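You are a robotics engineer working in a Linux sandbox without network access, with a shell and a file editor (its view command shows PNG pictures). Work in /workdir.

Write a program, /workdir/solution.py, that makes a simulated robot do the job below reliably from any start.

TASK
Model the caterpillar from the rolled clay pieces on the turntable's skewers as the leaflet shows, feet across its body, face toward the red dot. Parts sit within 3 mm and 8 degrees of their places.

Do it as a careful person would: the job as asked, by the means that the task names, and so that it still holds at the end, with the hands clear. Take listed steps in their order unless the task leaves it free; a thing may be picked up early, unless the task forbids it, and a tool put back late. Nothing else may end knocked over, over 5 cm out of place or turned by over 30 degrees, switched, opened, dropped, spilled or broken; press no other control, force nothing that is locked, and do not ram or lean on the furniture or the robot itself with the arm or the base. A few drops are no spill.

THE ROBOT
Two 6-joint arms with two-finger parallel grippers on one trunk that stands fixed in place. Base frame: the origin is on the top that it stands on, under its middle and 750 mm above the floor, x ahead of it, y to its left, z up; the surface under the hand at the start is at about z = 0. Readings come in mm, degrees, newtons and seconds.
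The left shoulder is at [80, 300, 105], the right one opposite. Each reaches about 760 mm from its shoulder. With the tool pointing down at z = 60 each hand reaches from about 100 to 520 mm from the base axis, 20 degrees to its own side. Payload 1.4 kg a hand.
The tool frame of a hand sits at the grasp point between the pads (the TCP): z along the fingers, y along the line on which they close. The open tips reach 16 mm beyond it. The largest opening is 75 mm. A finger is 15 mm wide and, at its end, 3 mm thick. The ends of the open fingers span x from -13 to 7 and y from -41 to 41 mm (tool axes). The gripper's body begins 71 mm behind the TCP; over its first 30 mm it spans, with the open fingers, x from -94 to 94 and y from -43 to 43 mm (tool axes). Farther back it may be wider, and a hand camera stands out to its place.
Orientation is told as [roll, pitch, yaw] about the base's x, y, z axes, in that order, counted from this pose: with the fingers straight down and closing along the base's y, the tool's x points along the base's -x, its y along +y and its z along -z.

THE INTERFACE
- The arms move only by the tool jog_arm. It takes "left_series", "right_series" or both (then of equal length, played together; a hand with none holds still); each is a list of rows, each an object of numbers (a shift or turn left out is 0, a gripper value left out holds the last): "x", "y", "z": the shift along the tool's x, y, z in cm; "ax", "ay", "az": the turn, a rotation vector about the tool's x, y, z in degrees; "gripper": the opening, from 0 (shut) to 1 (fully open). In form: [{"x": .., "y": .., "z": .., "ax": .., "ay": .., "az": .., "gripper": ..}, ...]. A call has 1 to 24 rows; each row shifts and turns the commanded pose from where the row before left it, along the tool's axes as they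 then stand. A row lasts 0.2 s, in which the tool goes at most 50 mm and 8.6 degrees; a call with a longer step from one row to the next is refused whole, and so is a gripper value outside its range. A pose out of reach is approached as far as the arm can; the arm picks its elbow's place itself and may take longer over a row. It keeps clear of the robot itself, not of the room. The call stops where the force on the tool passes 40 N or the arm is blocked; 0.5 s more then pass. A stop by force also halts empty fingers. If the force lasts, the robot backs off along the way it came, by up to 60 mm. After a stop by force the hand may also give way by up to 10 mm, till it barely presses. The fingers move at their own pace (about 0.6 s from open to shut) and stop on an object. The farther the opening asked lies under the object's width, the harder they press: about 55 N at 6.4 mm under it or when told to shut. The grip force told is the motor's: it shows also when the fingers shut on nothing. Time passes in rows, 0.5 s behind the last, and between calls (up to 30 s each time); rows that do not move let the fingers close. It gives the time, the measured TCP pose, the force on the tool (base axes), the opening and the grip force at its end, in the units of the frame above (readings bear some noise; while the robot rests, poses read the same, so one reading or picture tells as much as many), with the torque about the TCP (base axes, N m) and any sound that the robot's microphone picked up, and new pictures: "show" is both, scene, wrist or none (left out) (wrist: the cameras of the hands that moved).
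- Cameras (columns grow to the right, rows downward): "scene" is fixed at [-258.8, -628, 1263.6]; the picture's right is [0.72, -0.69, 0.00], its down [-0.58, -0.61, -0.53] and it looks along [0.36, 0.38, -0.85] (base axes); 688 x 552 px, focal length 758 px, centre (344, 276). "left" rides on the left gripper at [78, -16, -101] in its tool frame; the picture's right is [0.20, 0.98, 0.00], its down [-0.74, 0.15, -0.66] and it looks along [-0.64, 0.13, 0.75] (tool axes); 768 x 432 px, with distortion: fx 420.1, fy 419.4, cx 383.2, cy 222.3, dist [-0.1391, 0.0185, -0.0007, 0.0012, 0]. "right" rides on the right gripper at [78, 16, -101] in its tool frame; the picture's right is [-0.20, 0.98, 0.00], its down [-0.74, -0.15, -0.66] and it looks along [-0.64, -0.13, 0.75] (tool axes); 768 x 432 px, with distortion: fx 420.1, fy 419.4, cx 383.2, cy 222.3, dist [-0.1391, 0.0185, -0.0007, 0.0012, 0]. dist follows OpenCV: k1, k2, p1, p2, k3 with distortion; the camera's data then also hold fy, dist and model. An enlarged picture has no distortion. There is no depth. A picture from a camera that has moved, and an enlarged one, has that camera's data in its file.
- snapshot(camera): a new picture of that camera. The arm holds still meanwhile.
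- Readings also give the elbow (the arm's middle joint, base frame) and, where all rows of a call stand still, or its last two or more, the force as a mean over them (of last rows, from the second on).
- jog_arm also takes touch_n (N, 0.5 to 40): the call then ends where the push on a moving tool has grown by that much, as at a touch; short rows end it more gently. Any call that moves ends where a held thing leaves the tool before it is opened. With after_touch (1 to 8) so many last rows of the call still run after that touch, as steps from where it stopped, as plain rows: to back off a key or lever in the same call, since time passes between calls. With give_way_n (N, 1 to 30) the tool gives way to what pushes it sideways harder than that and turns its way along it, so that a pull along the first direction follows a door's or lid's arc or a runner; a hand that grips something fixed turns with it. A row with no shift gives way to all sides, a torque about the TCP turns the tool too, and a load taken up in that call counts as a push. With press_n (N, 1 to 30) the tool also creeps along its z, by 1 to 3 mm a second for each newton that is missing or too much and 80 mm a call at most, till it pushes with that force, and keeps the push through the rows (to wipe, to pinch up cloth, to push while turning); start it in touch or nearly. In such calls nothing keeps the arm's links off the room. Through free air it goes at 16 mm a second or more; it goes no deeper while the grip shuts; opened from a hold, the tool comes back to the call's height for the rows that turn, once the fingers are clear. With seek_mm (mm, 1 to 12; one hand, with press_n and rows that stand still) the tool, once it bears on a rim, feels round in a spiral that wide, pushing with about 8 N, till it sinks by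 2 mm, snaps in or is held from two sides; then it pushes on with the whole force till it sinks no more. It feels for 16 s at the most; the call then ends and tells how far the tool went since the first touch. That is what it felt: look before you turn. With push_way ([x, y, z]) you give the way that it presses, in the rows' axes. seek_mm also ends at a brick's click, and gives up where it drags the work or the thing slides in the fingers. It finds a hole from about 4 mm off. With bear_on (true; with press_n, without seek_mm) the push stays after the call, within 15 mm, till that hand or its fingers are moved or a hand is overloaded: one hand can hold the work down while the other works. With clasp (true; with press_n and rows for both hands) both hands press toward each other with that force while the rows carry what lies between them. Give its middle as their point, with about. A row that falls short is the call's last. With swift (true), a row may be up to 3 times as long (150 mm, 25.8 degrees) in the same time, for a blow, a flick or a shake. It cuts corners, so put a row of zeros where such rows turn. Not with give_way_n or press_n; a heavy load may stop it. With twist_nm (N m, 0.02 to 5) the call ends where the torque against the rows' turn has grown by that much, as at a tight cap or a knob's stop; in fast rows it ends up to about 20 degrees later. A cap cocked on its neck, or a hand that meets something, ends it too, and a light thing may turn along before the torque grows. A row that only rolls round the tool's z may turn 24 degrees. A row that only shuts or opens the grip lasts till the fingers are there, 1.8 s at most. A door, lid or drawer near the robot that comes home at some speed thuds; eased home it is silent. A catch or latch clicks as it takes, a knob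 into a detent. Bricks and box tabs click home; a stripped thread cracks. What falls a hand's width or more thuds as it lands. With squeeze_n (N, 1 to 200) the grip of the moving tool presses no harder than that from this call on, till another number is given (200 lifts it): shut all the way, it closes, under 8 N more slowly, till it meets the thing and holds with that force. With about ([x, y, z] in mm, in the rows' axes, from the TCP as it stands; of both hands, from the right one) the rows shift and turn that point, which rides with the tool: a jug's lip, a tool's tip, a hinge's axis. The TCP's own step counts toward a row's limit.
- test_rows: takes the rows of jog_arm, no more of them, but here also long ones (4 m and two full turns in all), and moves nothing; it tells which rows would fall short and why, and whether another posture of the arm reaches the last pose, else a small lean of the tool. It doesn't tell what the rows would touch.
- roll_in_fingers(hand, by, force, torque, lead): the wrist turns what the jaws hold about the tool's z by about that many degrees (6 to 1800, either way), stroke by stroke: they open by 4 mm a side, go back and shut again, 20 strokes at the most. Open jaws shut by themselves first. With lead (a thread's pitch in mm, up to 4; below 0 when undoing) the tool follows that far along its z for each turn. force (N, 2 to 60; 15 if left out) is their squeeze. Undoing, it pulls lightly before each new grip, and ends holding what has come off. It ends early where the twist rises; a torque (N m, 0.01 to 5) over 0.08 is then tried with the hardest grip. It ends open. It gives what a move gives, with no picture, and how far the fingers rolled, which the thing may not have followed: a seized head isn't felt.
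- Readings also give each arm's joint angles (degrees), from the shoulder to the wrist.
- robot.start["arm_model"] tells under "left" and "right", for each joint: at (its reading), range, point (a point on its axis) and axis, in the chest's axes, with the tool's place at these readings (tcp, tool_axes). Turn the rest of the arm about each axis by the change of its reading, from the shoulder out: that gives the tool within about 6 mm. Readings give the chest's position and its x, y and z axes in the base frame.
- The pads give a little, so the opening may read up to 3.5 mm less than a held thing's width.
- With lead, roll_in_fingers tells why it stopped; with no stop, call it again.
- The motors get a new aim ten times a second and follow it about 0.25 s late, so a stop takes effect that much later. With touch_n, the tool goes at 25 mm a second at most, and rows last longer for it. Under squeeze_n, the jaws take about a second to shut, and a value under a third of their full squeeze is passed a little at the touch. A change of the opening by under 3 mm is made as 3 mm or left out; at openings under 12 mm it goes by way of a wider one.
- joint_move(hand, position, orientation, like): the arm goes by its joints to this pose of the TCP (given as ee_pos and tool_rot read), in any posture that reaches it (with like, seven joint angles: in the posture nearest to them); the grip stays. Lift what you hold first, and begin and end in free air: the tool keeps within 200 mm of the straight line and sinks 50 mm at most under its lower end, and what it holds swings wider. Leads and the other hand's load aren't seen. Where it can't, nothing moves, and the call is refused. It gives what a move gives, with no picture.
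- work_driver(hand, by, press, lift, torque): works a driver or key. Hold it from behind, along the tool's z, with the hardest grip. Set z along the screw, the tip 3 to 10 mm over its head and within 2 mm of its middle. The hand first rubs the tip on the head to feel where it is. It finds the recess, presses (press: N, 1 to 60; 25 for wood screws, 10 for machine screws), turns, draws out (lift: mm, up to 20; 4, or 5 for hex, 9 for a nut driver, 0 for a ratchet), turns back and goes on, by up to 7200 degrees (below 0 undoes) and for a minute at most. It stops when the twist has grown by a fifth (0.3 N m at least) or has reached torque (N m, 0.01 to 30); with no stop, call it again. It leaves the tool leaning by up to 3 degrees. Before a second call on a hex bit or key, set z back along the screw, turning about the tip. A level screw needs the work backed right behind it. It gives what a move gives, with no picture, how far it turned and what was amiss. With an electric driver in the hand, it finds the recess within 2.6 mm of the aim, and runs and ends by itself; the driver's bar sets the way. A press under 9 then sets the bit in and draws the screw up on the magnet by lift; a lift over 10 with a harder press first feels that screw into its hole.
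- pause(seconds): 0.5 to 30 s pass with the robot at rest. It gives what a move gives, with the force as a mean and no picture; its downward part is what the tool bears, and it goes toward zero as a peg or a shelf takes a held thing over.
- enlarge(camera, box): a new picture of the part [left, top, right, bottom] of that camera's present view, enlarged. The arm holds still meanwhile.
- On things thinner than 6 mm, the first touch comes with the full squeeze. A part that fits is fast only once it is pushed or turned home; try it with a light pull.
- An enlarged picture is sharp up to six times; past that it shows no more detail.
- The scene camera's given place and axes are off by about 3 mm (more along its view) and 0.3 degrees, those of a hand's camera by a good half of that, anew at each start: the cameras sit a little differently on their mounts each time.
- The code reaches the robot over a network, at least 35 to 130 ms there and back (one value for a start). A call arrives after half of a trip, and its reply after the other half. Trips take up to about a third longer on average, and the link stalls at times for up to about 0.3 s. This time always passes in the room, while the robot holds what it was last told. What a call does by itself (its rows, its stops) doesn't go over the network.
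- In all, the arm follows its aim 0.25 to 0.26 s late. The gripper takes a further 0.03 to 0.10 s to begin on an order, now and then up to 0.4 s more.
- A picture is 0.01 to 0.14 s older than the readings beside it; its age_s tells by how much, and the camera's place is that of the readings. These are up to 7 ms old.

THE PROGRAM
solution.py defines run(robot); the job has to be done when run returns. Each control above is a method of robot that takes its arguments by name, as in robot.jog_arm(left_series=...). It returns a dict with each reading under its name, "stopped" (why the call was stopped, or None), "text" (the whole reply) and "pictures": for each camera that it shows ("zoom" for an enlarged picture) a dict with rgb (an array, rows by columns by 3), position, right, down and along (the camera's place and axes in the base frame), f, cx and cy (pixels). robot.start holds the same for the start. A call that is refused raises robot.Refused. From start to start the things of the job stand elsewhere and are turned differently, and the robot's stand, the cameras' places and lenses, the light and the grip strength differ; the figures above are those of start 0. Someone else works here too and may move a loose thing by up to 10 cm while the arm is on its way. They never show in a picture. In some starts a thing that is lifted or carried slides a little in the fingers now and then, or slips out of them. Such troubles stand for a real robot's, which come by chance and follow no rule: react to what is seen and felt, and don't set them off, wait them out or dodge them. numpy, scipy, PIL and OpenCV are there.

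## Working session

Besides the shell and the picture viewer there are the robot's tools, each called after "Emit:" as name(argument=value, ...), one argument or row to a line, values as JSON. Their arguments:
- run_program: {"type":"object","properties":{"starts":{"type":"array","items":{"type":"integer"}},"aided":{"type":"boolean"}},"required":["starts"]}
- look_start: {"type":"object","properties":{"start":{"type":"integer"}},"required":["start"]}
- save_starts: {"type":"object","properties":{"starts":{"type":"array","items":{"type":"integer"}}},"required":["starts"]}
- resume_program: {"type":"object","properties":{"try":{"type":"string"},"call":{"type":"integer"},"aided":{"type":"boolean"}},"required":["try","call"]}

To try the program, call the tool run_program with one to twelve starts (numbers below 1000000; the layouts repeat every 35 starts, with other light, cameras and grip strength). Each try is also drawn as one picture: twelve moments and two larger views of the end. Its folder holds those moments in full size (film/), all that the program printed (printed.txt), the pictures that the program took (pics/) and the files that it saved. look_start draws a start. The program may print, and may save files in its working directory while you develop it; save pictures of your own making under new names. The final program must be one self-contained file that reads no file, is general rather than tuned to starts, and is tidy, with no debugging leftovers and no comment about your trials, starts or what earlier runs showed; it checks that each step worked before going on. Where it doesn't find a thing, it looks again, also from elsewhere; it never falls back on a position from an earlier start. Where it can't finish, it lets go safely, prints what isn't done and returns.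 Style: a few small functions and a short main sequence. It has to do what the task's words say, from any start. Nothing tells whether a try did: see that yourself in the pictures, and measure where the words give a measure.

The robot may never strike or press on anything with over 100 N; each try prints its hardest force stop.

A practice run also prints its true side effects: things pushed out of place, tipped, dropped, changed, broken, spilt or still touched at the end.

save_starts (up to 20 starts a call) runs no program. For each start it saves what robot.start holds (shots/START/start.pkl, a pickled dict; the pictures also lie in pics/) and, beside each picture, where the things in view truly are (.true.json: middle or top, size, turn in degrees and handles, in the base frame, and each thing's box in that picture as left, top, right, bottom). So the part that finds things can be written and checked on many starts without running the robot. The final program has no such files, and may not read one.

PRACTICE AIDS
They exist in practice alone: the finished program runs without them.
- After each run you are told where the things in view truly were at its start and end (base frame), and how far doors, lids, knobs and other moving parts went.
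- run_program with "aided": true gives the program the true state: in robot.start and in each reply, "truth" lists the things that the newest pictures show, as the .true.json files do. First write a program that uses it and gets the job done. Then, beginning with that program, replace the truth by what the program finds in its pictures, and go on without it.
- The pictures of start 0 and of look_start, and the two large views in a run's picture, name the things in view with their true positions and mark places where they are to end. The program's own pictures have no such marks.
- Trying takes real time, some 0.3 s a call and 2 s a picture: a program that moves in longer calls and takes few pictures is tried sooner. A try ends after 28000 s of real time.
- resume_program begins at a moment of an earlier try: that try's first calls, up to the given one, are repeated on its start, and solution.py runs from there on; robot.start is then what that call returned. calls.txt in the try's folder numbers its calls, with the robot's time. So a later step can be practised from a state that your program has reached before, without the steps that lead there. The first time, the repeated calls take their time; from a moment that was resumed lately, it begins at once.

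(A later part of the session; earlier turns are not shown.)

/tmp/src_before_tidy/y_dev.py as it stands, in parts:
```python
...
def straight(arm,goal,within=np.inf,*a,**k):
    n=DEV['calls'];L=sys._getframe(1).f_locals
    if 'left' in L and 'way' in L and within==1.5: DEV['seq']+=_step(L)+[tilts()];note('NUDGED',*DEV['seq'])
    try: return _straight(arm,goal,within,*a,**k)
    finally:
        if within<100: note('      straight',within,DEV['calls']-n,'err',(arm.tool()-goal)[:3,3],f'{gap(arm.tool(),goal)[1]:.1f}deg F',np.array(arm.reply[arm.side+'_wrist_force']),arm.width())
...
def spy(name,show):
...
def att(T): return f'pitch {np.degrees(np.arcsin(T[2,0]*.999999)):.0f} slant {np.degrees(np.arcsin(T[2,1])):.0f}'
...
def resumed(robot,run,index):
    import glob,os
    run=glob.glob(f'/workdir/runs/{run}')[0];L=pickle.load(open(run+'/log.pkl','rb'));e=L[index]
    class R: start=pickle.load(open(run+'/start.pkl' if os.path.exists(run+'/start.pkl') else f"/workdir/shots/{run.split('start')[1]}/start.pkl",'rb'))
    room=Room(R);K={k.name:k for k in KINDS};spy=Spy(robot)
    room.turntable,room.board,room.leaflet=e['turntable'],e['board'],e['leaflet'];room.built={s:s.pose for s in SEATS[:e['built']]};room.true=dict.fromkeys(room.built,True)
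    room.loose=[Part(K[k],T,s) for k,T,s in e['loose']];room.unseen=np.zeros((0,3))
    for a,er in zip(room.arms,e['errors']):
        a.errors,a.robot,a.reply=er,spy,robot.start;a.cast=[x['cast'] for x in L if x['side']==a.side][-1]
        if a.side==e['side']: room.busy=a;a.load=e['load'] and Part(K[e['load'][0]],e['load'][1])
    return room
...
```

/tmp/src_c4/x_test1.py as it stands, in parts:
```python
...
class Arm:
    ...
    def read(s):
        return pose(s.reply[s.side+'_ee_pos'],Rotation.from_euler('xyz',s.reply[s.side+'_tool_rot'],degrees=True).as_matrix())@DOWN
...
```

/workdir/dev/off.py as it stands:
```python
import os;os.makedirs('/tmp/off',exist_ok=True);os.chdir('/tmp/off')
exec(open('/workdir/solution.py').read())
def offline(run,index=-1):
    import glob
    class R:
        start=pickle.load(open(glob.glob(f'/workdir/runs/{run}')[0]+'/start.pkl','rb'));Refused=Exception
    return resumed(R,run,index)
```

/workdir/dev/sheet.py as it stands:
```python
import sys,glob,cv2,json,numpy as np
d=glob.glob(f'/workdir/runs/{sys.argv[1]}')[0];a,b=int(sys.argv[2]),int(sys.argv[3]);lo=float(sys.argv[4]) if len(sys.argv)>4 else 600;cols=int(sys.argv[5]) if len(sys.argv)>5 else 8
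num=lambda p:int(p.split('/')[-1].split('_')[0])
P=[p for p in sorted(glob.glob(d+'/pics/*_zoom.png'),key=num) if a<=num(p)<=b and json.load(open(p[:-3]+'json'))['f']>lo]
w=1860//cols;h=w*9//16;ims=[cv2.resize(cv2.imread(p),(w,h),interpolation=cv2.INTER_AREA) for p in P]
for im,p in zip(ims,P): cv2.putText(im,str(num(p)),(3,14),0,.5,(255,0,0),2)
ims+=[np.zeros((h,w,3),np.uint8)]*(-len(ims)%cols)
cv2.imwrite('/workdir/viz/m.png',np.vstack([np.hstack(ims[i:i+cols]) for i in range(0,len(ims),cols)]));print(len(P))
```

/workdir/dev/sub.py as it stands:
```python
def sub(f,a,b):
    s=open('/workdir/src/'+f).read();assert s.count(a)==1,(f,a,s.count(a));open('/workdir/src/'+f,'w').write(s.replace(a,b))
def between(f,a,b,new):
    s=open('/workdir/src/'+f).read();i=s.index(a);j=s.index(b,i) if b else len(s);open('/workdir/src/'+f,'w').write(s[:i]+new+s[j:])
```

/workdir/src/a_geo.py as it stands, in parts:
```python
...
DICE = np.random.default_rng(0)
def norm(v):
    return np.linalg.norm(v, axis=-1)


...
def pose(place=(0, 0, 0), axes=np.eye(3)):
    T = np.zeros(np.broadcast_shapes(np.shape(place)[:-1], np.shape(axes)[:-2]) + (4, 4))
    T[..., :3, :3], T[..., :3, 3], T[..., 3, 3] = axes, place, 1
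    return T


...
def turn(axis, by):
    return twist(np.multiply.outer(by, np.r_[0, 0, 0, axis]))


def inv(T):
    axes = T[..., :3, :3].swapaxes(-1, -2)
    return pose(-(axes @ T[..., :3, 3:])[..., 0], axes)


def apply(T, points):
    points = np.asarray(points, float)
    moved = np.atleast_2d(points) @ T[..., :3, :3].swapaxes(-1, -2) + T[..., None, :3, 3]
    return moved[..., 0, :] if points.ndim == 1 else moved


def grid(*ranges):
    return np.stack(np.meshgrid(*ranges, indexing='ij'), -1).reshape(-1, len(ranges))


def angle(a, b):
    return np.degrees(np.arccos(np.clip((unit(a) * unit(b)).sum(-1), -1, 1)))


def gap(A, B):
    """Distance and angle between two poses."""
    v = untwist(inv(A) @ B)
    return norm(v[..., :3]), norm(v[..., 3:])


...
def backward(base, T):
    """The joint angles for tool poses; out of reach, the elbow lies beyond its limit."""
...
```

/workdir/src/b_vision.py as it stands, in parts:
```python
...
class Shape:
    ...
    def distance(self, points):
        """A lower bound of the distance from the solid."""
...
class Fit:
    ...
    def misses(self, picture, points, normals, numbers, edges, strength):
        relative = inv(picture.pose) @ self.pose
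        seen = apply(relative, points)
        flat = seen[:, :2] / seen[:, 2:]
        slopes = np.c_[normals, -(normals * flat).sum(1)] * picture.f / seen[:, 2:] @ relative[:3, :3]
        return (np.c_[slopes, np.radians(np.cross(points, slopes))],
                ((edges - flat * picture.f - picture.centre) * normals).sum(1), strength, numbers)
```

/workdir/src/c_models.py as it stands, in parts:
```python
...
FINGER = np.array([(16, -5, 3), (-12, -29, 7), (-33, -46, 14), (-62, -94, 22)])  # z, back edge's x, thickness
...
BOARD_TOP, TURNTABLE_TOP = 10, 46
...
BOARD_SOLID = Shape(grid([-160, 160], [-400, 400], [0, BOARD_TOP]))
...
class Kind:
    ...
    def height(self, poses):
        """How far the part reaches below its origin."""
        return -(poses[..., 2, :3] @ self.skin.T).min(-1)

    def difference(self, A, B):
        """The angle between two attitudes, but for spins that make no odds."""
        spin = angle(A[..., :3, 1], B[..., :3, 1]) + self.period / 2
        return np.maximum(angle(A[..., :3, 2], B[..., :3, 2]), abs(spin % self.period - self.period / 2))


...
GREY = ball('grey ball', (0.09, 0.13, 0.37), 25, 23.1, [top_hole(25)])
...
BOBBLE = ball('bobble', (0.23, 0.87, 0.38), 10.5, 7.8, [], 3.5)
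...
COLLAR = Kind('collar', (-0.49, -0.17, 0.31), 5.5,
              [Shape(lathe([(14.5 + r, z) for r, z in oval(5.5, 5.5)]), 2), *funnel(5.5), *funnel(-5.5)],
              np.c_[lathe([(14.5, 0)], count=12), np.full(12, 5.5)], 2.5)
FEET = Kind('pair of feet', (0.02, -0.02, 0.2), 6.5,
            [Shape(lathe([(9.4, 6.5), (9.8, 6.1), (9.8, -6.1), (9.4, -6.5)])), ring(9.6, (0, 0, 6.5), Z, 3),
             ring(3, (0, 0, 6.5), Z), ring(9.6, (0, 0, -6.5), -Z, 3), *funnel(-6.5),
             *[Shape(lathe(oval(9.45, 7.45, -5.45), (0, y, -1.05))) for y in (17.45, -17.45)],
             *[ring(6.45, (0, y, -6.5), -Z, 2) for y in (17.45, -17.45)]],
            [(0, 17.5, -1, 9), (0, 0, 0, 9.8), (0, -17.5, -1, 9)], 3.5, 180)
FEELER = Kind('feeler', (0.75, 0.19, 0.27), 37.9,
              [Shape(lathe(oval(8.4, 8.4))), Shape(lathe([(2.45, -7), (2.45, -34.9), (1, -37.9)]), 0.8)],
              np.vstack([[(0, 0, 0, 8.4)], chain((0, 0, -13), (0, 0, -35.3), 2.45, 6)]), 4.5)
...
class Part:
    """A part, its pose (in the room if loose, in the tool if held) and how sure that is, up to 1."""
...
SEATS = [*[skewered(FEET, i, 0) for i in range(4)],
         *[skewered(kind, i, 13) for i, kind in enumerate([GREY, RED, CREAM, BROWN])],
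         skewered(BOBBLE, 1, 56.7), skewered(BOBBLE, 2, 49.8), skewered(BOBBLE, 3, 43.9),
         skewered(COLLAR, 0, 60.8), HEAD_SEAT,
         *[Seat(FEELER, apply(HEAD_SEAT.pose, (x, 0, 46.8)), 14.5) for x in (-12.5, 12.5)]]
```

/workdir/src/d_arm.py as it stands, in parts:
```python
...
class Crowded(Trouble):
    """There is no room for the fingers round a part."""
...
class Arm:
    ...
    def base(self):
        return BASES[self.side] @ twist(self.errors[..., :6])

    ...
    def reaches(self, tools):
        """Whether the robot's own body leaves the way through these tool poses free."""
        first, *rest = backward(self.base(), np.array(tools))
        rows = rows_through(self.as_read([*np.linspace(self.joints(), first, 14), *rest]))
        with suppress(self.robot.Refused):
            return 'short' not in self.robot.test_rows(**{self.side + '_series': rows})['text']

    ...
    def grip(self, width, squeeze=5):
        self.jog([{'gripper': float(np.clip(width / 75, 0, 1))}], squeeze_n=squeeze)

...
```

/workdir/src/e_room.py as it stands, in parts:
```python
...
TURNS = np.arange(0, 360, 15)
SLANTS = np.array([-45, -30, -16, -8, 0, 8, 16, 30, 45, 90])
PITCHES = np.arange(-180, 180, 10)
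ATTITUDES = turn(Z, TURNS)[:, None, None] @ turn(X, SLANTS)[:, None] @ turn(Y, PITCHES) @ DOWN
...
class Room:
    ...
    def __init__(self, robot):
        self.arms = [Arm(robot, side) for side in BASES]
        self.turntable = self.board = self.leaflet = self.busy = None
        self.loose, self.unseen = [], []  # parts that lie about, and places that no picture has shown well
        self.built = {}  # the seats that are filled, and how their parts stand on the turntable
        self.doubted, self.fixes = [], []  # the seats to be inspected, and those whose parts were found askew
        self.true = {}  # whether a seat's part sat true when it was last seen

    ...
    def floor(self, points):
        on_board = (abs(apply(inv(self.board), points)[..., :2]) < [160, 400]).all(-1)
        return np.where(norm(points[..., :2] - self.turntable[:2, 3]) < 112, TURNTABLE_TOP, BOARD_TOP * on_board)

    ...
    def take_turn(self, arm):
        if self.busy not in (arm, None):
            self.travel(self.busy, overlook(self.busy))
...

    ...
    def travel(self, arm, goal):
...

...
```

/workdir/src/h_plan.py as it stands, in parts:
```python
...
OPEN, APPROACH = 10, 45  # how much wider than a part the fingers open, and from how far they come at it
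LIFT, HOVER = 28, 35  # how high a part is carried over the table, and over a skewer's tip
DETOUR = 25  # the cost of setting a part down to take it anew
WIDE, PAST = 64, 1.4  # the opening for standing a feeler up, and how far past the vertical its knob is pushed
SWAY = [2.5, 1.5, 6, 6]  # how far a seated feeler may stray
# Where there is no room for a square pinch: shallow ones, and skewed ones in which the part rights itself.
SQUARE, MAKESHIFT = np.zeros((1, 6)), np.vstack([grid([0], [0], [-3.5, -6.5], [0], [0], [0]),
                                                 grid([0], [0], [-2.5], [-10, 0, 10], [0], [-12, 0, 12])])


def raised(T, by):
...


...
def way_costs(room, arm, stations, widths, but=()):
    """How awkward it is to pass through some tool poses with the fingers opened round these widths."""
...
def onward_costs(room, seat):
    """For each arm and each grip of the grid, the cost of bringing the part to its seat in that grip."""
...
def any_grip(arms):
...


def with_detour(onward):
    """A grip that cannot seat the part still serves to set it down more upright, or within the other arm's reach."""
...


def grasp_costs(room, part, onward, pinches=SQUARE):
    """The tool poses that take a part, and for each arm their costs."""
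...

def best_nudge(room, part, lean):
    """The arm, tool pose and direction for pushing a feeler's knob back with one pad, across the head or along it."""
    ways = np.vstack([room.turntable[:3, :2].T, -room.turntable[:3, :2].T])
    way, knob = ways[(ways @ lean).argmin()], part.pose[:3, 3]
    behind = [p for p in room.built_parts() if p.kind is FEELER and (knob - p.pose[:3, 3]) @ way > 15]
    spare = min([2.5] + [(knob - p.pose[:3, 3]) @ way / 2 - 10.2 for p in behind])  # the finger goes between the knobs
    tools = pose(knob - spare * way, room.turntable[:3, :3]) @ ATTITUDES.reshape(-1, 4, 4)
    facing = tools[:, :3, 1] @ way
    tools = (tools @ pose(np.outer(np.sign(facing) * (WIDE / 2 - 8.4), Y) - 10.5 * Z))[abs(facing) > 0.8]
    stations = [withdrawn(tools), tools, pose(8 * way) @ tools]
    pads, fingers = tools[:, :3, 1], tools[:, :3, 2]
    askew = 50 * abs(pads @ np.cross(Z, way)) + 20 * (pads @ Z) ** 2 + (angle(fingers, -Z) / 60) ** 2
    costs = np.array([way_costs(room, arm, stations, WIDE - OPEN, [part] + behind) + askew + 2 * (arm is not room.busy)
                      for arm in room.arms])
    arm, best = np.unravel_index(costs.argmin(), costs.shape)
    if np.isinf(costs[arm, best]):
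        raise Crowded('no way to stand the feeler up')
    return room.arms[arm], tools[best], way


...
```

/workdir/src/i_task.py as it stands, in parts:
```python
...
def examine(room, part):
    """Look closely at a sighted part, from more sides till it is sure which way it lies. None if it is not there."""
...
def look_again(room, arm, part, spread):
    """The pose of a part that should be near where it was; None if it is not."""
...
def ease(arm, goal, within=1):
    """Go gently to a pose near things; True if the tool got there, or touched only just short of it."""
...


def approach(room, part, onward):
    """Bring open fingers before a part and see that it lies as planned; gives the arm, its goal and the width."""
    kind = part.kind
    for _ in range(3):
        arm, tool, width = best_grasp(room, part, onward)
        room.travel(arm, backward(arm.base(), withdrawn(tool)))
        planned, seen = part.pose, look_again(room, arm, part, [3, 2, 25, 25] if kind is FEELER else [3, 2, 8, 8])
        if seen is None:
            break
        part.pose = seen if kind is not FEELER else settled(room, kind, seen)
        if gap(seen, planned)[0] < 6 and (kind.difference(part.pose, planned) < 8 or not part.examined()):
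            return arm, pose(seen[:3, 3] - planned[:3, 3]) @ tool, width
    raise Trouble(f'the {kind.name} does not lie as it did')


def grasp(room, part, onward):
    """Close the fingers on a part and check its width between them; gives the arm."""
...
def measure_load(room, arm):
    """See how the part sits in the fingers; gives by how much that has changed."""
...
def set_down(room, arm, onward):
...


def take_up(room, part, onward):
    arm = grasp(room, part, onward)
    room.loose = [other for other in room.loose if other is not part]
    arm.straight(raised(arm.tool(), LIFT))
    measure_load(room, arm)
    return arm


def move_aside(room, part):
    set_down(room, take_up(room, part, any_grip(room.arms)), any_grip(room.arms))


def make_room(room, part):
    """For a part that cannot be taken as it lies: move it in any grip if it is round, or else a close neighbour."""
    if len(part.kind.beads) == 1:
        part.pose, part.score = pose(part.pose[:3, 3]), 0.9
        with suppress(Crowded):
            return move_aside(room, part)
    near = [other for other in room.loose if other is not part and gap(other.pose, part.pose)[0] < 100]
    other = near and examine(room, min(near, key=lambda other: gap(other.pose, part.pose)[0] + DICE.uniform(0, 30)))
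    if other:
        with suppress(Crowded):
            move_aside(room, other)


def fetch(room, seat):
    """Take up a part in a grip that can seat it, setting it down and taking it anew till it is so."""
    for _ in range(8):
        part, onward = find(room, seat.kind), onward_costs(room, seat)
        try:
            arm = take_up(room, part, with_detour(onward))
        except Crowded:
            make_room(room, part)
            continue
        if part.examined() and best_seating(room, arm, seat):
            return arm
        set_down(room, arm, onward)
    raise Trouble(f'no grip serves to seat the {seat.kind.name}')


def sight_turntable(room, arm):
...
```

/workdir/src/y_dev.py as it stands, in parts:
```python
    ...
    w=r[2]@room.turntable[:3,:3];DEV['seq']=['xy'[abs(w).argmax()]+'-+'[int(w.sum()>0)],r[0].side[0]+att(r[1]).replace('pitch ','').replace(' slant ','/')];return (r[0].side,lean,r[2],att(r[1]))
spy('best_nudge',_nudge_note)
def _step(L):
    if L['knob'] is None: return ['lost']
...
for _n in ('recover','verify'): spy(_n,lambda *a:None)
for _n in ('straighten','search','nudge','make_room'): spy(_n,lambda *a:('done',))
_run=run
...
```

View /workdir/viz/m.png

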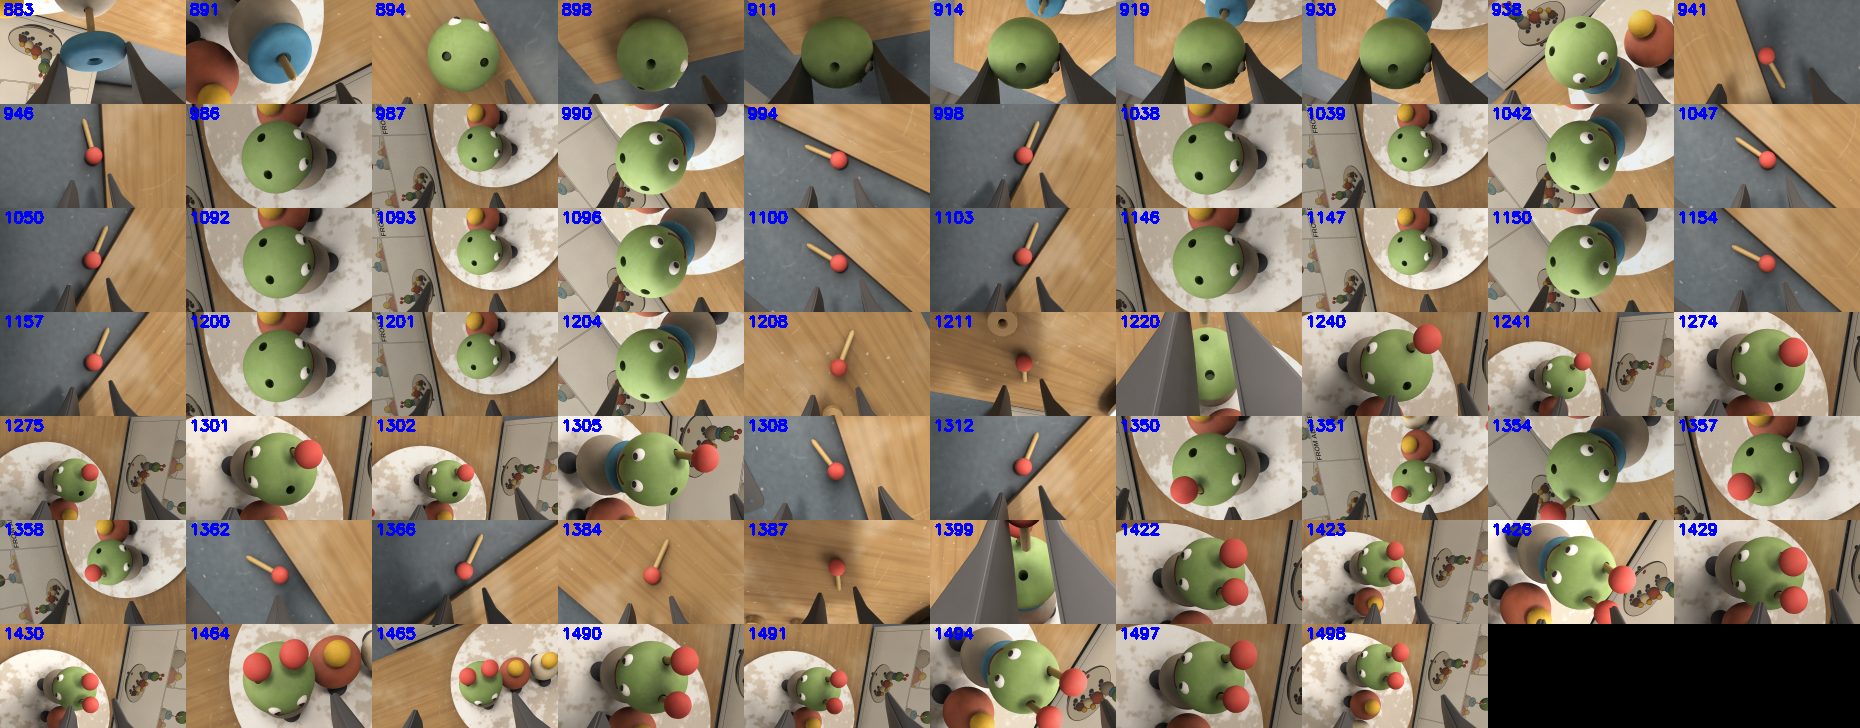

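```bash
cd /workdir && python3 dev/sheet.py 051_start157 780 1250 600 10 && cp viz/m.png viz/m1.png && python3 dev/sheet.py 051_start166 770 1150 600 10 && python3 -c "
import cv2,numpy as np
a,b=cv2.imread('viz/m1.png'),cv2.imread('viz/m.png');cv2.imwrite('viz/m.png',np.vstack([a,255+0*a[:10],b]))"
```

```text
53
43
```

View /workdir/viz/m.png

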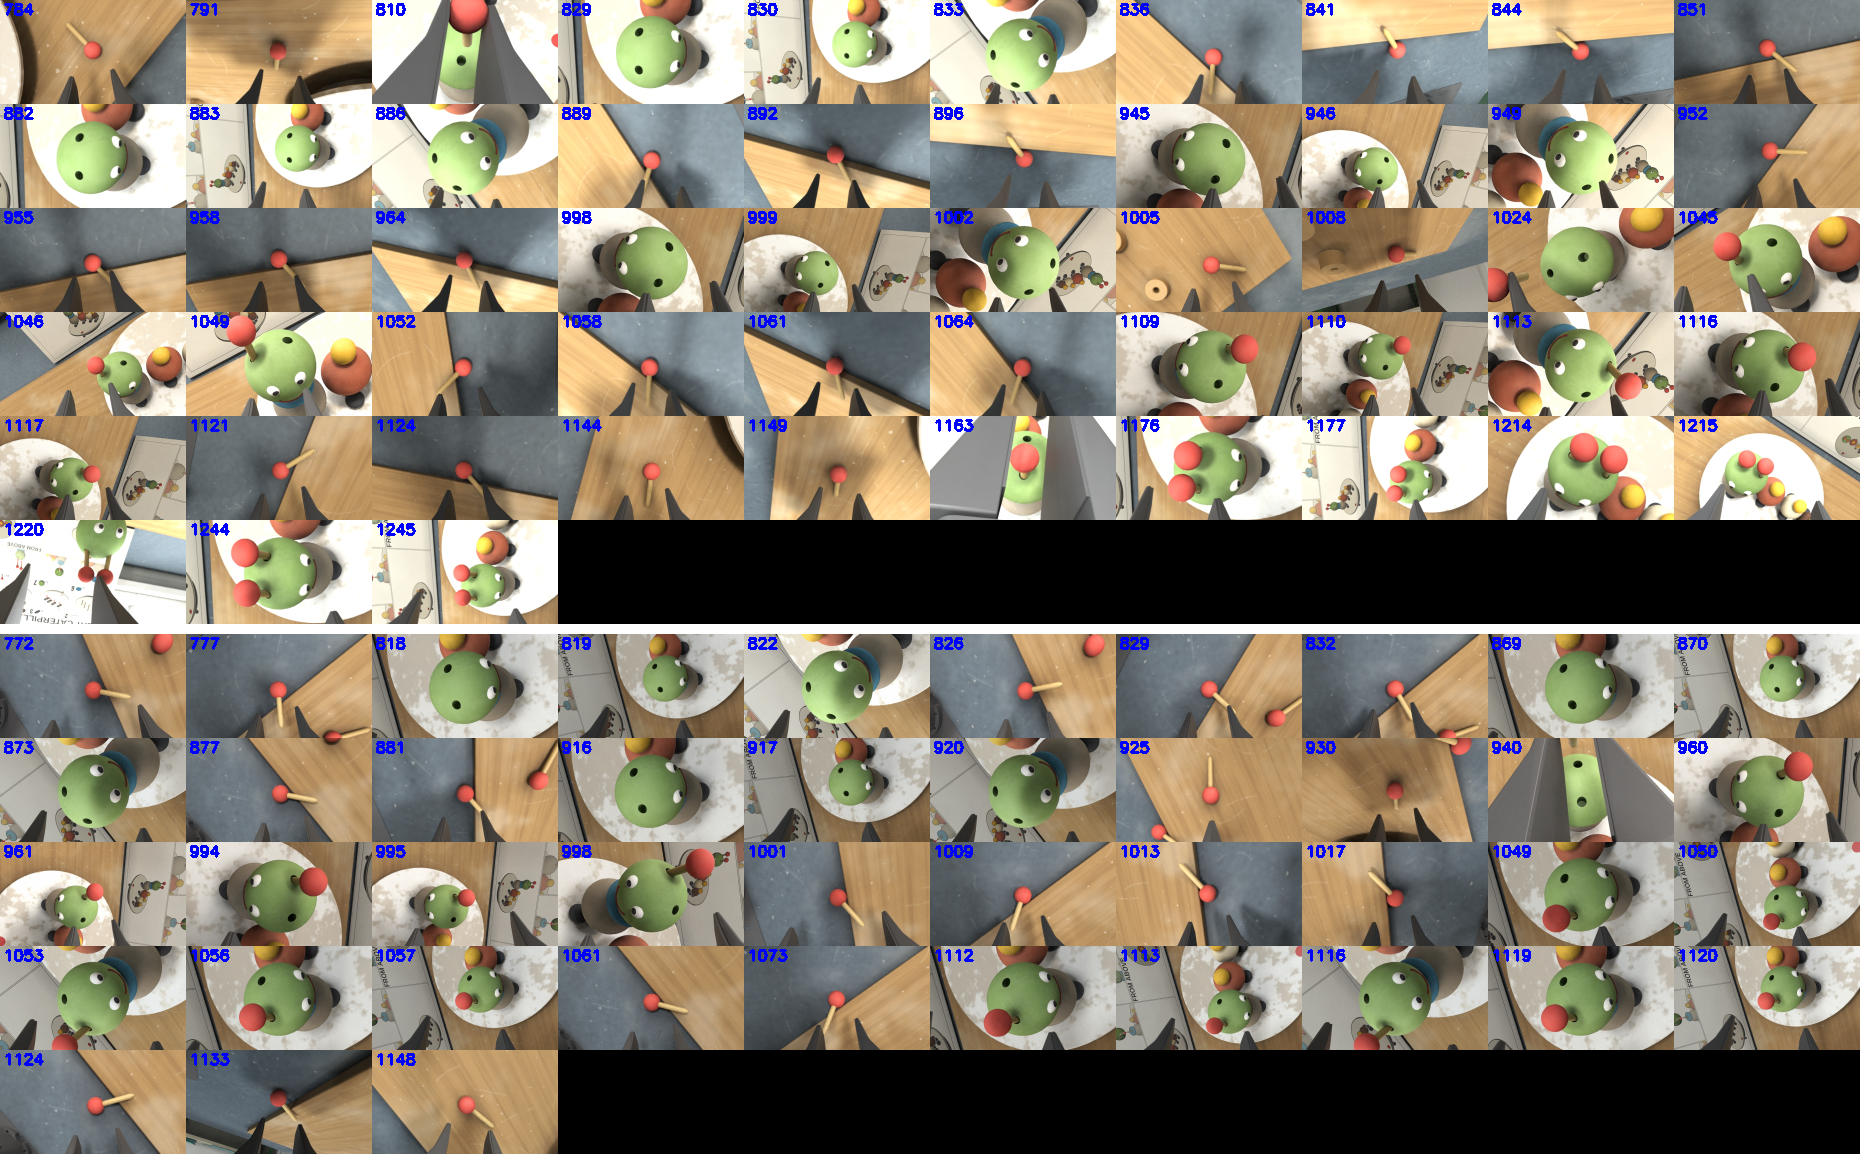

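```bash
cd /workdir && sed -i "s/K={k.name:k for k in KINDS};spy/K={k.name:k for k in KINDS};K['feet']=FEET;spy/" src/y_dev.py && ./mk.sh >/dev/null && cat > /tmp/t12.py <<'E'
__name__='x'
exec(open('/workdir/dev/off.py').read())
room=offline('049_start85',40);room.built={s:s.pose for s in SEATS[:13]};room.loose=[]
for a in room.arms: a.errors=a.errors*0
room.turntable=pose([376,-156,46])@turn(Z,-90);room.board=pose([356,-156,0]);room.leaflet=pose([556,-156,0])
on=onward_costs(room,SEATS[-1])
def dense(w):
    z=np.arange(-12,16.1,1.);b,t=(np.interp(-z,-FINGER[:,0],FINGER[:,i]) for i in(1,2))
    return np.vstack([grid(np.linspace(bb,7,12),np.outer([1,-1],[w/2,w/2+tt]).ravel(),[h]) for h,bb,tt in zip(z,b,t)])
cases={'160':(186.6,-397,-75+180,81),'160b':(183,-397,-75+180,81),'166':(187,-358,55+180,104),'166b':(187,-358,30+180,108),'157':(525,-243,9+180+45,104)}
if __name__=='x':
 for name,(x,y,yaw,tilt) in cases.items():
  part=Part(FEELER,pose([x,y,8.4])@turn(Z,yaw-30*(name[:3]=='160'))@turn(Y,tilt));print(name,'stick',(-part.pose[:3,2]).round(2).tolist())
  for pin in SQUARE,MAKESHIFT:
    tools,costs=grasp_costs(room,part,with_detour(on),pin)
    for i in np.argsort(costs,None)[:3]:
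        b=np.unravel_index(i,costs.shape)
        if np.isinf(costs[b]): break
        T=tools[b[1:]];d=[BOARD_SOLID.distance(apply(inv(room.board)@T,dense(w))).min() for w in (27,22,17)]
        print('  ',len(pin),pin[b[1]][2:].tolist(),f'{costs[b]:.1f}',att(T),'y',T[:3,1].round(2).tolist(),'board',np.round(d,1).tolist(),'table',apply(T,dense(27))[:,2].min().round(1))
E
python3 /tmp/t12.py
```

```text
160 stick [-0.26, -0.95, -0.16]
   11 [-6.5, 0.0, 0.0, 0.0] 14.1 pitch -22 slant 16 y [0.95, -0.15, 0.27] board [2.5, 1.8, 1.3] table 4.2
   11 [-6.5, 0.0, 0.0, 0.0] 14.1 pitch -12 slant 16 y [0.95, -0.15, 0.27] board [3.0, 2.3, 1.8] table 4.7
   11 [-6.5, 0.0, 0.0, 0.0] 20.0 pitch -3 slant 16 y [0.95, -0.15, 0.27] board [3.8, 3.1, 2.5] table 5.5
160b stick [-0.26, -0.95, -0.16]
   11 [-6.5, 0.0, 0.0, 0.0] 14.1 pitch -22 slant 16 y [0.95, -0.15, 0.27] board [2.5, 2.6, 2.5] table 4.2
   11 [-6.5, 0.0, 0.0, 0.0] 14.1 pitch -12 slant 16 y [0.95, -0.15, 0.27] board [3.0, 3.0, 2.9] table 4.7
   11 [-6.5, 0.0, 0.0, 0.0] 20.7 pitch -31 slant 16 y [0.95, -0.15, 0.27] board [2.2, 2.3, 2.2] table 3.9
166 stick [0.56, 0.79, 0.24]
   11 [-3.5, 0.0, 0.0, 0.0] 42.1 pitch -27 slant -10 y [-0.57, 0.8, -0.17] board [-0.1, 0.5, 0.7] table 3.2
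   11 [-6.5, 0.0, 0.0, 0.0] 42.8 pitch -27 slant -10 y [-0.57, 0.8, -0.17] board [2.8, 3.2, 3.7] table 5.8
   11 [-6.5, 0.0, 0.0, 0.0] 42.8 pitch 19 slant 18 y [0.88, -0.36, 0.31] board [3.0, 2.6, 2.5] table 3.8
166b stick [0.82, 0.48, 0.31]
   11 [-6.5, 0.0, 0.0, 0.0] 15.8 pitch -38 slant -2 y [-0.61, 0.79, -0.04] board [0.5, 1.5, 2.5] table 7.4
   11 [-6.5, 0.0, 0.0, 0.0] 21.3 pitch -28 slant -2 y [-0.61, 0.79, -0.04] board [0.6, 1.4, 2.1] table 8.0
   11 [-2.5, 10.0, 0.0, 0.0] 23.0 pitch -28 slant -11 y [-0.53, 0.82, -0.2] board [-0.3, 0.0, 0.1] table 2.0
157 stick [0.57, 0.78, 0.24]
   11 [-6.5, 0.0, 0.0, 0.0] 39.7 pitch -33 slant 20 y [-0.42, 0.84, 0.34] board [2.9, 2.3, 2.4] table 2.7
   11 [-6.5, 0.0, 0.0, 0.0] 39.7 pitch -38 slant 18 y [-0.63, 0.71, 0.31] board [2.2, 1.4, 1.1] table 2.9
   11 [-2.5, 10.0, 0.0, 0.0] 39.8 pitch -33 slant 12 y [-0.35, 0.92, 0.2] board [0.8, 1.3, 1.7] table 1.7
```

```bash
cd /workdir && rm -rf /tmp/src_v1 && cp -r src /tmp/src_v1 && python3 - <<'E'
exec(open('dev/sub.py').read())
sub('h_plan.py',"""SQUARE, MAKESHIFT = np.zeros((1, 6)), np.vstack([grid([0], [0], [-3.5, -6.5], [0], [0], [0]),
                                                 grid([0], [0], [-2.5], [-10, 0, 10], [0], [-12, 0, 12])])
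""","""SQUARE, MAKESHIFT = np.zeros((1, 6)), grid([0], [0], [-2.5], [-10, 0, 10], [0], [-12, 0, 12])
""")
sub('h_plan.py',"""WIDE, PAST =""","""FORK, RUN_UP, SHOVE = 6, 6, 22  # the opening for pushing a loose part, the gap at which that begins, and how far it goes
WIDE, PAST =""")
sub('h_plan.py','''def best_nudge(''','''def best_shove(room, part):
    """The arm, tool pose and direction for pushing a part with the fingertips to where it is better taken."""
    kind, place, beads, cleared, options = part.kind, part.pose[:3, 3], part.beads(), copy(room), []
    cleared.loose = [other for other in room.loose if other is not part]
    leans = ATTITUDES[TURNS % 90 == 0][:, abs(SLANTS) <= 30][:, :, abs(PITCHES) <= 50].reshape(-1, 4, 4)
    heights = room.floor(place) + np.array([5, BOARD_TOP + 2.5])
    for yaw in TURNS[::2]:
        way = turn(Z, yaw)[:3, 0]
        x, y, _ = place - way * ((beads[:, 3] + (place - beads[:, :3]) @ way).max() + FORK + RUN_UP)
        tips = grid([x], [y], heights[heights < max(place[2] + kind.beads[0, 3] - 3, heights[0] + 1)])
        tools = (pose(tips)[:, None] @ turn(Z, yaw) @ leans @ pose((-1, 0, -16))).reshape(-1, 4, 4)
        pushing = [pose(share * (RUN_UP + SHOVE) * way) @ tools for share in (0.5, 1)]
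        moved = [Part(kind, pose(share * SHOVE * way) @ part.pose) for share in (0.5, 1)]
        after = sum(min(grasp_costs(cleared, there, any_grip(room.arms))[1].min(), DETOUR) for there in moved)
        after += norm(place + SHOVE * way - room.board[:3, 3]) / 20 + DICE.uniform(0, 1)
        for arm in room.arms:
            costs = after + (angle(tools[:, :3, 2], -Z) / 40) ** 2 + np.maximum(
                way_costs(room, arm, [tools, raised(tools, APPROACH)], FORK - OPEN),
                way_costs(cleared, arm, pushing, FORK - OPEN))
            options += [(costs[i], arm, tools[i], way) for i in np.argsort(costs)[:5] if np.isfinite(costs[i])]
    for _, arm, tool, way in sorted(options, key=lambda option: option[0]):
        room.take_turn(arm)
        if arm.reaches([raised(tool, APPROACH), tool, pose((RUN_UP + SHOVE) * way) @ tool]):
            return arm, tool, way
    raise Crowded(f'no way to push the {kind.name}')


def best_nudge(''')
sub('i_task.py',"""    for _ in range(3):
        arm, tool, width = best_grasp""","""    for slack in (8, 16, 24):
        arm, tool, width = best_grasp""")
sub('i_task.py',"kind.difference(part.pose, planned) < 8 or","kind.difference(part.pose, planned) < slack or")
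between('i_task.py','def take_up(','def fetch(','''def take_up(room, part, onward):
    if sum(norm(place - part.pose[:3, 3]) < 12 for place in room.misses) > 1:
        raise Crowded(f'the {part.kind.name} does not come up from where it lies')
    room.misses.append(part.pose[:3, 3])
    arm = grasp(room, part, onward)
    room.loose = [other for other in room.loose if other is not part]
    arm.straight(raised(arm.tool(), LIFT))
    measure_load(room, arm)
    room.misses.pop()
    return arm


def move_aside(room, part):
    set_down(room, take_up(room, part, any_grip(room.arms)), any_grip(room.arms))


def shove(room, part):
    arm, start, way = best_shove(room, part)
    arm.grip(FORK)
    room.travel(arm, backward(arm.base(), raised(start, APPROACH)))
    seen = look_again(room, arm, part, [3, 2, 25, 25])
    if seen is not None:
        start = pose((seen - part.pose)[:3, 3]) @ start
    arm.straight(raised(start, 20), 2)
    ease(arm, start, 0.8)
    ease(arm, pose((RUN_UP + SHOVE) * way) @ arm.tool(), np.inf)
    arm.straight(pose(APPROACH * Z - RUN_UP * way) @ arm.tool())
    part.pose, part.score = pose(SHOVE * way) @ part.pose, 0.9


def make_room(room, part):
    """For a part that cannot be taken as it lies: move it in any grip if it is round, or push it, or move a neighbour."""
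    if len(part.kind.beads) == 1:
        part.pose, part.score = pose(part.pose[:3, 3]), 0.9
        with suppress(Crowded):
            return move_aside(room, part)
    room.misses = []
    with suppress(Crowded):
        return shove(room, part)
    near = [other for other in room.loose if other is not part and gap(other.pose, part.pose)[0] < 100]
    other = near and examine(room, min(near, key=lambda other: gap(other.pose, part.pose)[0] + DICE.uniform(0, 30)))
    if other:
        with suppress(Crowded):
            move_aside(room, other)


''')
sub('e_room.py',"""        self.built = {}""","""        self.misses = []  # places from which a part failed to come up
        self.built = {}""")
sub('y_dev.py',"spy('best_nudge',_nudge_note)","spy('best_nudge',_nudge_note)\nspy('best_shove',lambda r,room,part:(part.kind.name,r[0].side,att(r[1]),'tip',apply(r[1],(1,0,16)),'way',r[2]))")
sub('y_dev.py',"'nudge','make_room')","'nudge','make_room','shove')")
E
./mk.sh; cat >> /tmp/t12.py <<'E'
for a in room.arms: a.reaches=lambda t:True
room.take_turn=lambda a:None
for name,(x,y,yaw,tilt) in cases.items():
    part=Part(FEELER,pose([x,y,8.4])@turn(Z,yaw-30*(name[:3]=='160'))@turn(Y,tilt));room.loose=[part];t=time.time()
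    arm,T,way=best_shove(room,part);print(name,arm.side,att(T),apply(T,(1,0,16)),way,'x',T[:3,0],round(time.time()-t,1))
for kind,x,y,tilt in (FEET,161,300,90),(BOBBLE,130,-300,0),(COLLAR,174,-200,0),(GREY,60,-210,0),(FEET,690,230,0),(BOBBLE,376,-30,0):
    T=turn(Z,10)@turn(Y,tilt);part=Part(kind,pose([x,y,room.floor(np.array([x,y,0]))+kind.height(T)])@T);room.loose=[part];t=time.time()
    try: arm,T,way=best_shove(room,part);print(kind.name,arm.side,att(T),apply(T,(1,0,16)),way,'x',T[:3,0],round(time.time()-t,1))
    except Crowded as e: print(kind.name,x,y,e)
E
python3 /tmp/t12.py
```

```text
1837 solution.py
160 stick [-0.26, -0.95, -0.16]
   9 [-2.5, 0.0, 0.0, 0.0] 42.8 pitch 4 slant 20 y [0.58, -0.74, 0.35] board [1.3, 0.6, -0.1] table 0.4
   9 [-2.5, 0.0, 0.0, 0.0] 42.8 pitch -4 slant -20 y [-0.58, 0.74, -0.35] board [1.3, 0.6, -0.1] table 0.4
   9 [-2.5, 10.0, 0.0, 0.0] 45.0 pitch -5 slant -18 y [-0.63, 0.71, -0.31] board [0.8, 0.2, -0.2] table 1.0
160b stick [-0.26, -0.95, -0.16]
   9 [-2.5, 0.0, 0.0, 12.0] 25.6 pitch 1 slant 16 y [0.89, -0.35, 0.28] board [0.3, 0.4, -0.0] table 1.8
   9 [-2.5, 0.0, 0.0, 12.0] 40.5 pitch 22 slant -13 y [-0.51, 0.83, -0.23] board [0.1, 0.3, 0.5] table 1.5
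   9 [-2.5, -10.0, 0.0, 12.0] 40.9 pitch 11 slant -14 y [-0.39, 0.89, -0.23] board [1.2, 1.4, 1.6] table 1.6
166 stick [0.56, 0.79, 0.24]
   9 [-2.5, 0.0, 0.0, 0.0] 46.8 pitch 0 slant -18 y [-0.88, 0.36, -0.31] board [0.6, -0.1, -0.9] table 1.4
   9 [-2.5, 0.0, 0.0, 0.0] 46.8 pitch -0 slant 18 y [0.88, -0.36, 0.31] board [0.6, -0.1, -0.9] table 1.4
   9 [-2.5, 0.0, 0.0, -12.0] 47.0 pitch -28 slant -11 y [-0.53, 0.82, -0.2] board [-0.1, -0.0, 0.4] table 1.9
166b stick [0.82, 0.48, 0.31]
   9 [-2.5, 10.0, 0.0, 0.0] 23.0 pitch -28 slant -11 y [-0.53, 0.82, -0.2] board [-0.3, 0.0, 0.1] table 2.0
   9 [-2.5, 0.0, 0.0, 0.0] 48.1 pitch 1 slant -22 y [-0.77, 0.52, -0.37] board [1.4, 0.5, -0.4] table 0.4
   9 [-2.5, 0.0, 0.0, -12.0] 49.0 pitch 0 slant -19 y [-0.76, 0.56, -0.33] board [0.9, 0.1, -0.7] table 1.1
157 stick [0.57, 0.78, 0.24]
   9 [-2.5, 10.0, 0.0, 0.0] 39.8 pitch -33 slant 12 y [-0.35, 0.92, 0.2] board [0.8, 1.3, 1.7] table 1.7
   9 [-2.5, 0.0, 0.0, 0.0] 41.5 pitch -32 slant 7 y [-0.42, 0.9, 0.12] board [-0.4, 0.2, 0.7] table 3.1
   9 [-2.5, 0.0, 0.0, 12.0] 41.6 pitch -29 slant 13 y [-0.24, 0.94, 0.23] board [2.4, 2.7, 2.9] table 1.5
160 right pitch -0 slant 0 [ 206.9 -408.7   12.5] [-0.9  0.5  0. ] x [-0.5 -0.9 -0. ] 12.2
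160b right pitch -0 slant 0 [ 203.3 -408.7   12.5] [-0.9  0.5  0. ] x [-0.5 -0.9 -0. ] 12.4
166 right pitch -0 slant 0 [ 221.1 -358.    12.5] [-1.  0.  0.] x [-0. -1. -0.] 12.8
166b right pitch -0 slant 0 [ 214.1 -373.6   12.5] [-0.9  0.5  0. ] x [ 0.5  0.9 -0. ] 14.0
157 right pitch -0 slant 0 [ 510.8 -218.4   12.5] [ 0.5 -0.9  0. ] x [ 0.5 -0.9 -0. ] 8.7
pair of feet left pitch 10 slant 8 [161.  338.1  12.5] [-0. -1.  0.] x [ 0.  -1.   0.2] 6.3
bobble right pitch 17 slant -30 [ 107.5 -300.    12.5] [1. 0. 0.] x [0.2 0.9 0.3] 6.7
collar right pitch 20 slant 0 [ 174.  -231.8    5. ] [0. 1. 0.] x [0.  0.9 0.3] 4.6
grey ball 60 -210 no way to push the grey ball
pair of feet left pitch -0 slant -30 [690.  268.2   5. ] [-0. -1.  0.] x [-0. -1. -0.] 2.5
bobble right pitch -19 slant -16 [353.5 -30.   22.5] [1. 0. 0.] x [-0.9 -0.1 -0.3] 9.3
```

```bash
cd /workdir && ls && wc -l src/*.py final_v1.py && md5sum final_v1.py solution.py && diff -r /tmp/src_v1 src | head -300
```

```text
dev
final_v1.py
mk.sh
pics
runs
shots
solution.py
src
start0
viz
   124 src/a_geo.py
   171 src/b_vision.py
   158 src/c_models.py
   180 src/d_arm.py
   189 src/e_room.py
    90 src/f_find.py
   189 src/g_survey.py
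   222 src/h_plan.py
   407 src/i_task.py
   107 src/y_dev.py
  1681 final_v1.py
  3518 total
ab8f1d905d3d3061785746550fb6f81f  final_v1.py
56b712b8eb1d46f3519f5a8e47ddddfa  solution.py
diff -r /tmp/src_v1/e_room.py src/e_room.py
39a40
>         self.misses = []  # places from which a part failed to come up
diff -r /tmp/src_v1/h_plan.py src/h_plan.py
7a8
> FORK, RUN_UP, SHOVE = 6, 6, 22  # the opening for pushing a loose part, the gap at which that begins, and how far it goes
11,12c12
< SQUARE, MAKESHIFT = np.zeros((1, 6)), np.vstack([grid([0], [0], [-3.5, -6.5], [0], [0], [0]),
<                                                  grid([0], [0], [-2.5], [-10, 0, 10], [0], [-12, 0, 12])])
---
> SQUARE, MAKESHIFT = np.zeros((1, 6)), grid([0], [0], [-2.5], [-10, 0, 10], [0], [-12, 0, 12])
158a159,185
> 
> 
> def best_shove(room, part):
>     """The arm, tool pose and direction for pushing a part with the fingertips to where it is better taken."""
>     kind, place, beads, cleared, options = part.kind, part.pose[:3, 3], part.beads(), copy(room), []
>     cleared.loose = [other for other in room.loose if other is not part]
>     leans = ATTITUDES[TURNS % 90 == 0][:, abs(SLANTS) <= 30][:, :, abs(PITCHES) <= 50].reshape(-1, 4, 4)
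>     heights = room.floor(place) + np.array([5, BOARD_TOP + 2.5])
>     for yaw in TURNS[::2]:
>         way = turn(Z, yaw)[:3, 0]
>         x, y, _ = place - way * ((beads[:, 3] + (place - beads[:, :3]) @ way).max() + FORK + RUN_UP)
>         tips = grid([x], [y], heights[heights < max(place[2] + kind.beads[0, 3] - 3, heights[0] + 1)])
>         tools = (pose(tips)[:, None] @ turn(Z, yaw) @ leans @ pose((-1, 0, -16))).reshape(-1, 4, 4)
>         pushing = [pose(share * (RUN_UP + SHOVE) * way) @ tools for share in (0.5, 1)]
>         moved = [Part(kind, pose(share * SHOVE * way) @ part.pose) for share in (0.5, 1)]
>         after = sum(min(grasp_costs(cleared, there, any_grip(room.arms))[1].min(), DETOUR) for there in moved)
>         after += norm(place + SHOVE * way - room.board[:3, 3]) / 20 + DICE.uniform(0, 1)
>         for arm in room.arms:
>             costs = after + (angle(tools[:, :3, 2], -Z) / 40) ** 2 + np.maximum(
>                 way_costs(room, arm, [tools, raised(tools, APPROACH)], FORK - OPEN),
>                 way_costs(cleared, arm, pushing, FORK - OPEN))
>             options += [(costs[i], arm, tools[i], way) for i in np.argsort(costs)[:5] if np.isfinite(costs[i])]
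>     for _, arm, tool, way in sorted(options, key=lambda option: option[0]):
>         room.take_turn(arm)
>         if arm.reaches([raised(tool, APPROACH), tool, pose((RUN_UP + SHOVE) * way) @ tool]):
>             return arm, tool, way
>     raise Crowded(f'no way to push the {kind.name}')
diff -r /tmp/src_v1/i_task.py src/i_task.py
68c68
<     for _ in range(3):
---
>     for slack in (8, 16, 24):
75c75
<         if gap(seen, planned)[0] < 6 and (kind.difference(part.pose, planned) < 8 or not part.examined()):
---
>         if gap(seen, planned)[0] < 6 and (kind.difference(part.pose, planned) < slack or not part.examined()):
120a121,123
>     if sum(norm(place - part.pose[:3, 3]) < 12 for place in room.misses) > 1:
>         raise Crowded(f'the {part.kind.name} does not come up from where it lies')
>     room.misses.append(part.pose[:3, 3])
124a128
>     room.misses.pop()
131a136,149
> def shove(room, part):
>     arm, start, way = best_shove(room, part)
>     arm.grip(FORK)
>     room.travel(arm, backward(arm.base(), raised(start, APPROACH)))
>     seen = look_again(room, arm, part, [3, 2, 25, 25])
>     if seen is not None:
>         start = pose((seen - part.pose)[:3, 3]) @ start
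>     arm.straight(raised(start, 20), 2)
>     ease(arm, start, 0.8)
>     ease(arm, pose((RUN_UP + SHOVE) * way) @ arm.tool(), np.inf)
>     arm.straight(pose(APPROACH * Z - RUN_UP * way) @ arm.tool())
>     part.pose, part.score = pose(SHOVE * way) @ part.pose, 0.9
> 
> 
133c151
<     """For a part that cannot be taken as it lies: move it in any grip if it is round, or else a close neighbour."""
---
>     """For a part that cannot be taken as it lies: move it in any grip if it is round, or push it, or move a neighbour."""
137a156,158
>     room.misses = []
>     with suppress(Crowded):
>         return shove(room, part)
diff -r /tmp/src_v1/y_dev.py src/y_dev.py
70a71
> spy('best_shove',lambda r,room,part:(part.kind.name,r[0].side,att(r[1]),'tip',apply(r[1],(1,0,16)),'way',r[2]))
87c88
< for _n in ('straighten','search','nudge','make_room'): spy(_n,lambda *a:('done',))
---
> for _n in ('straighten','search','nudge','make_room','shove'): spy(_n,lambda *a:('done',))
```

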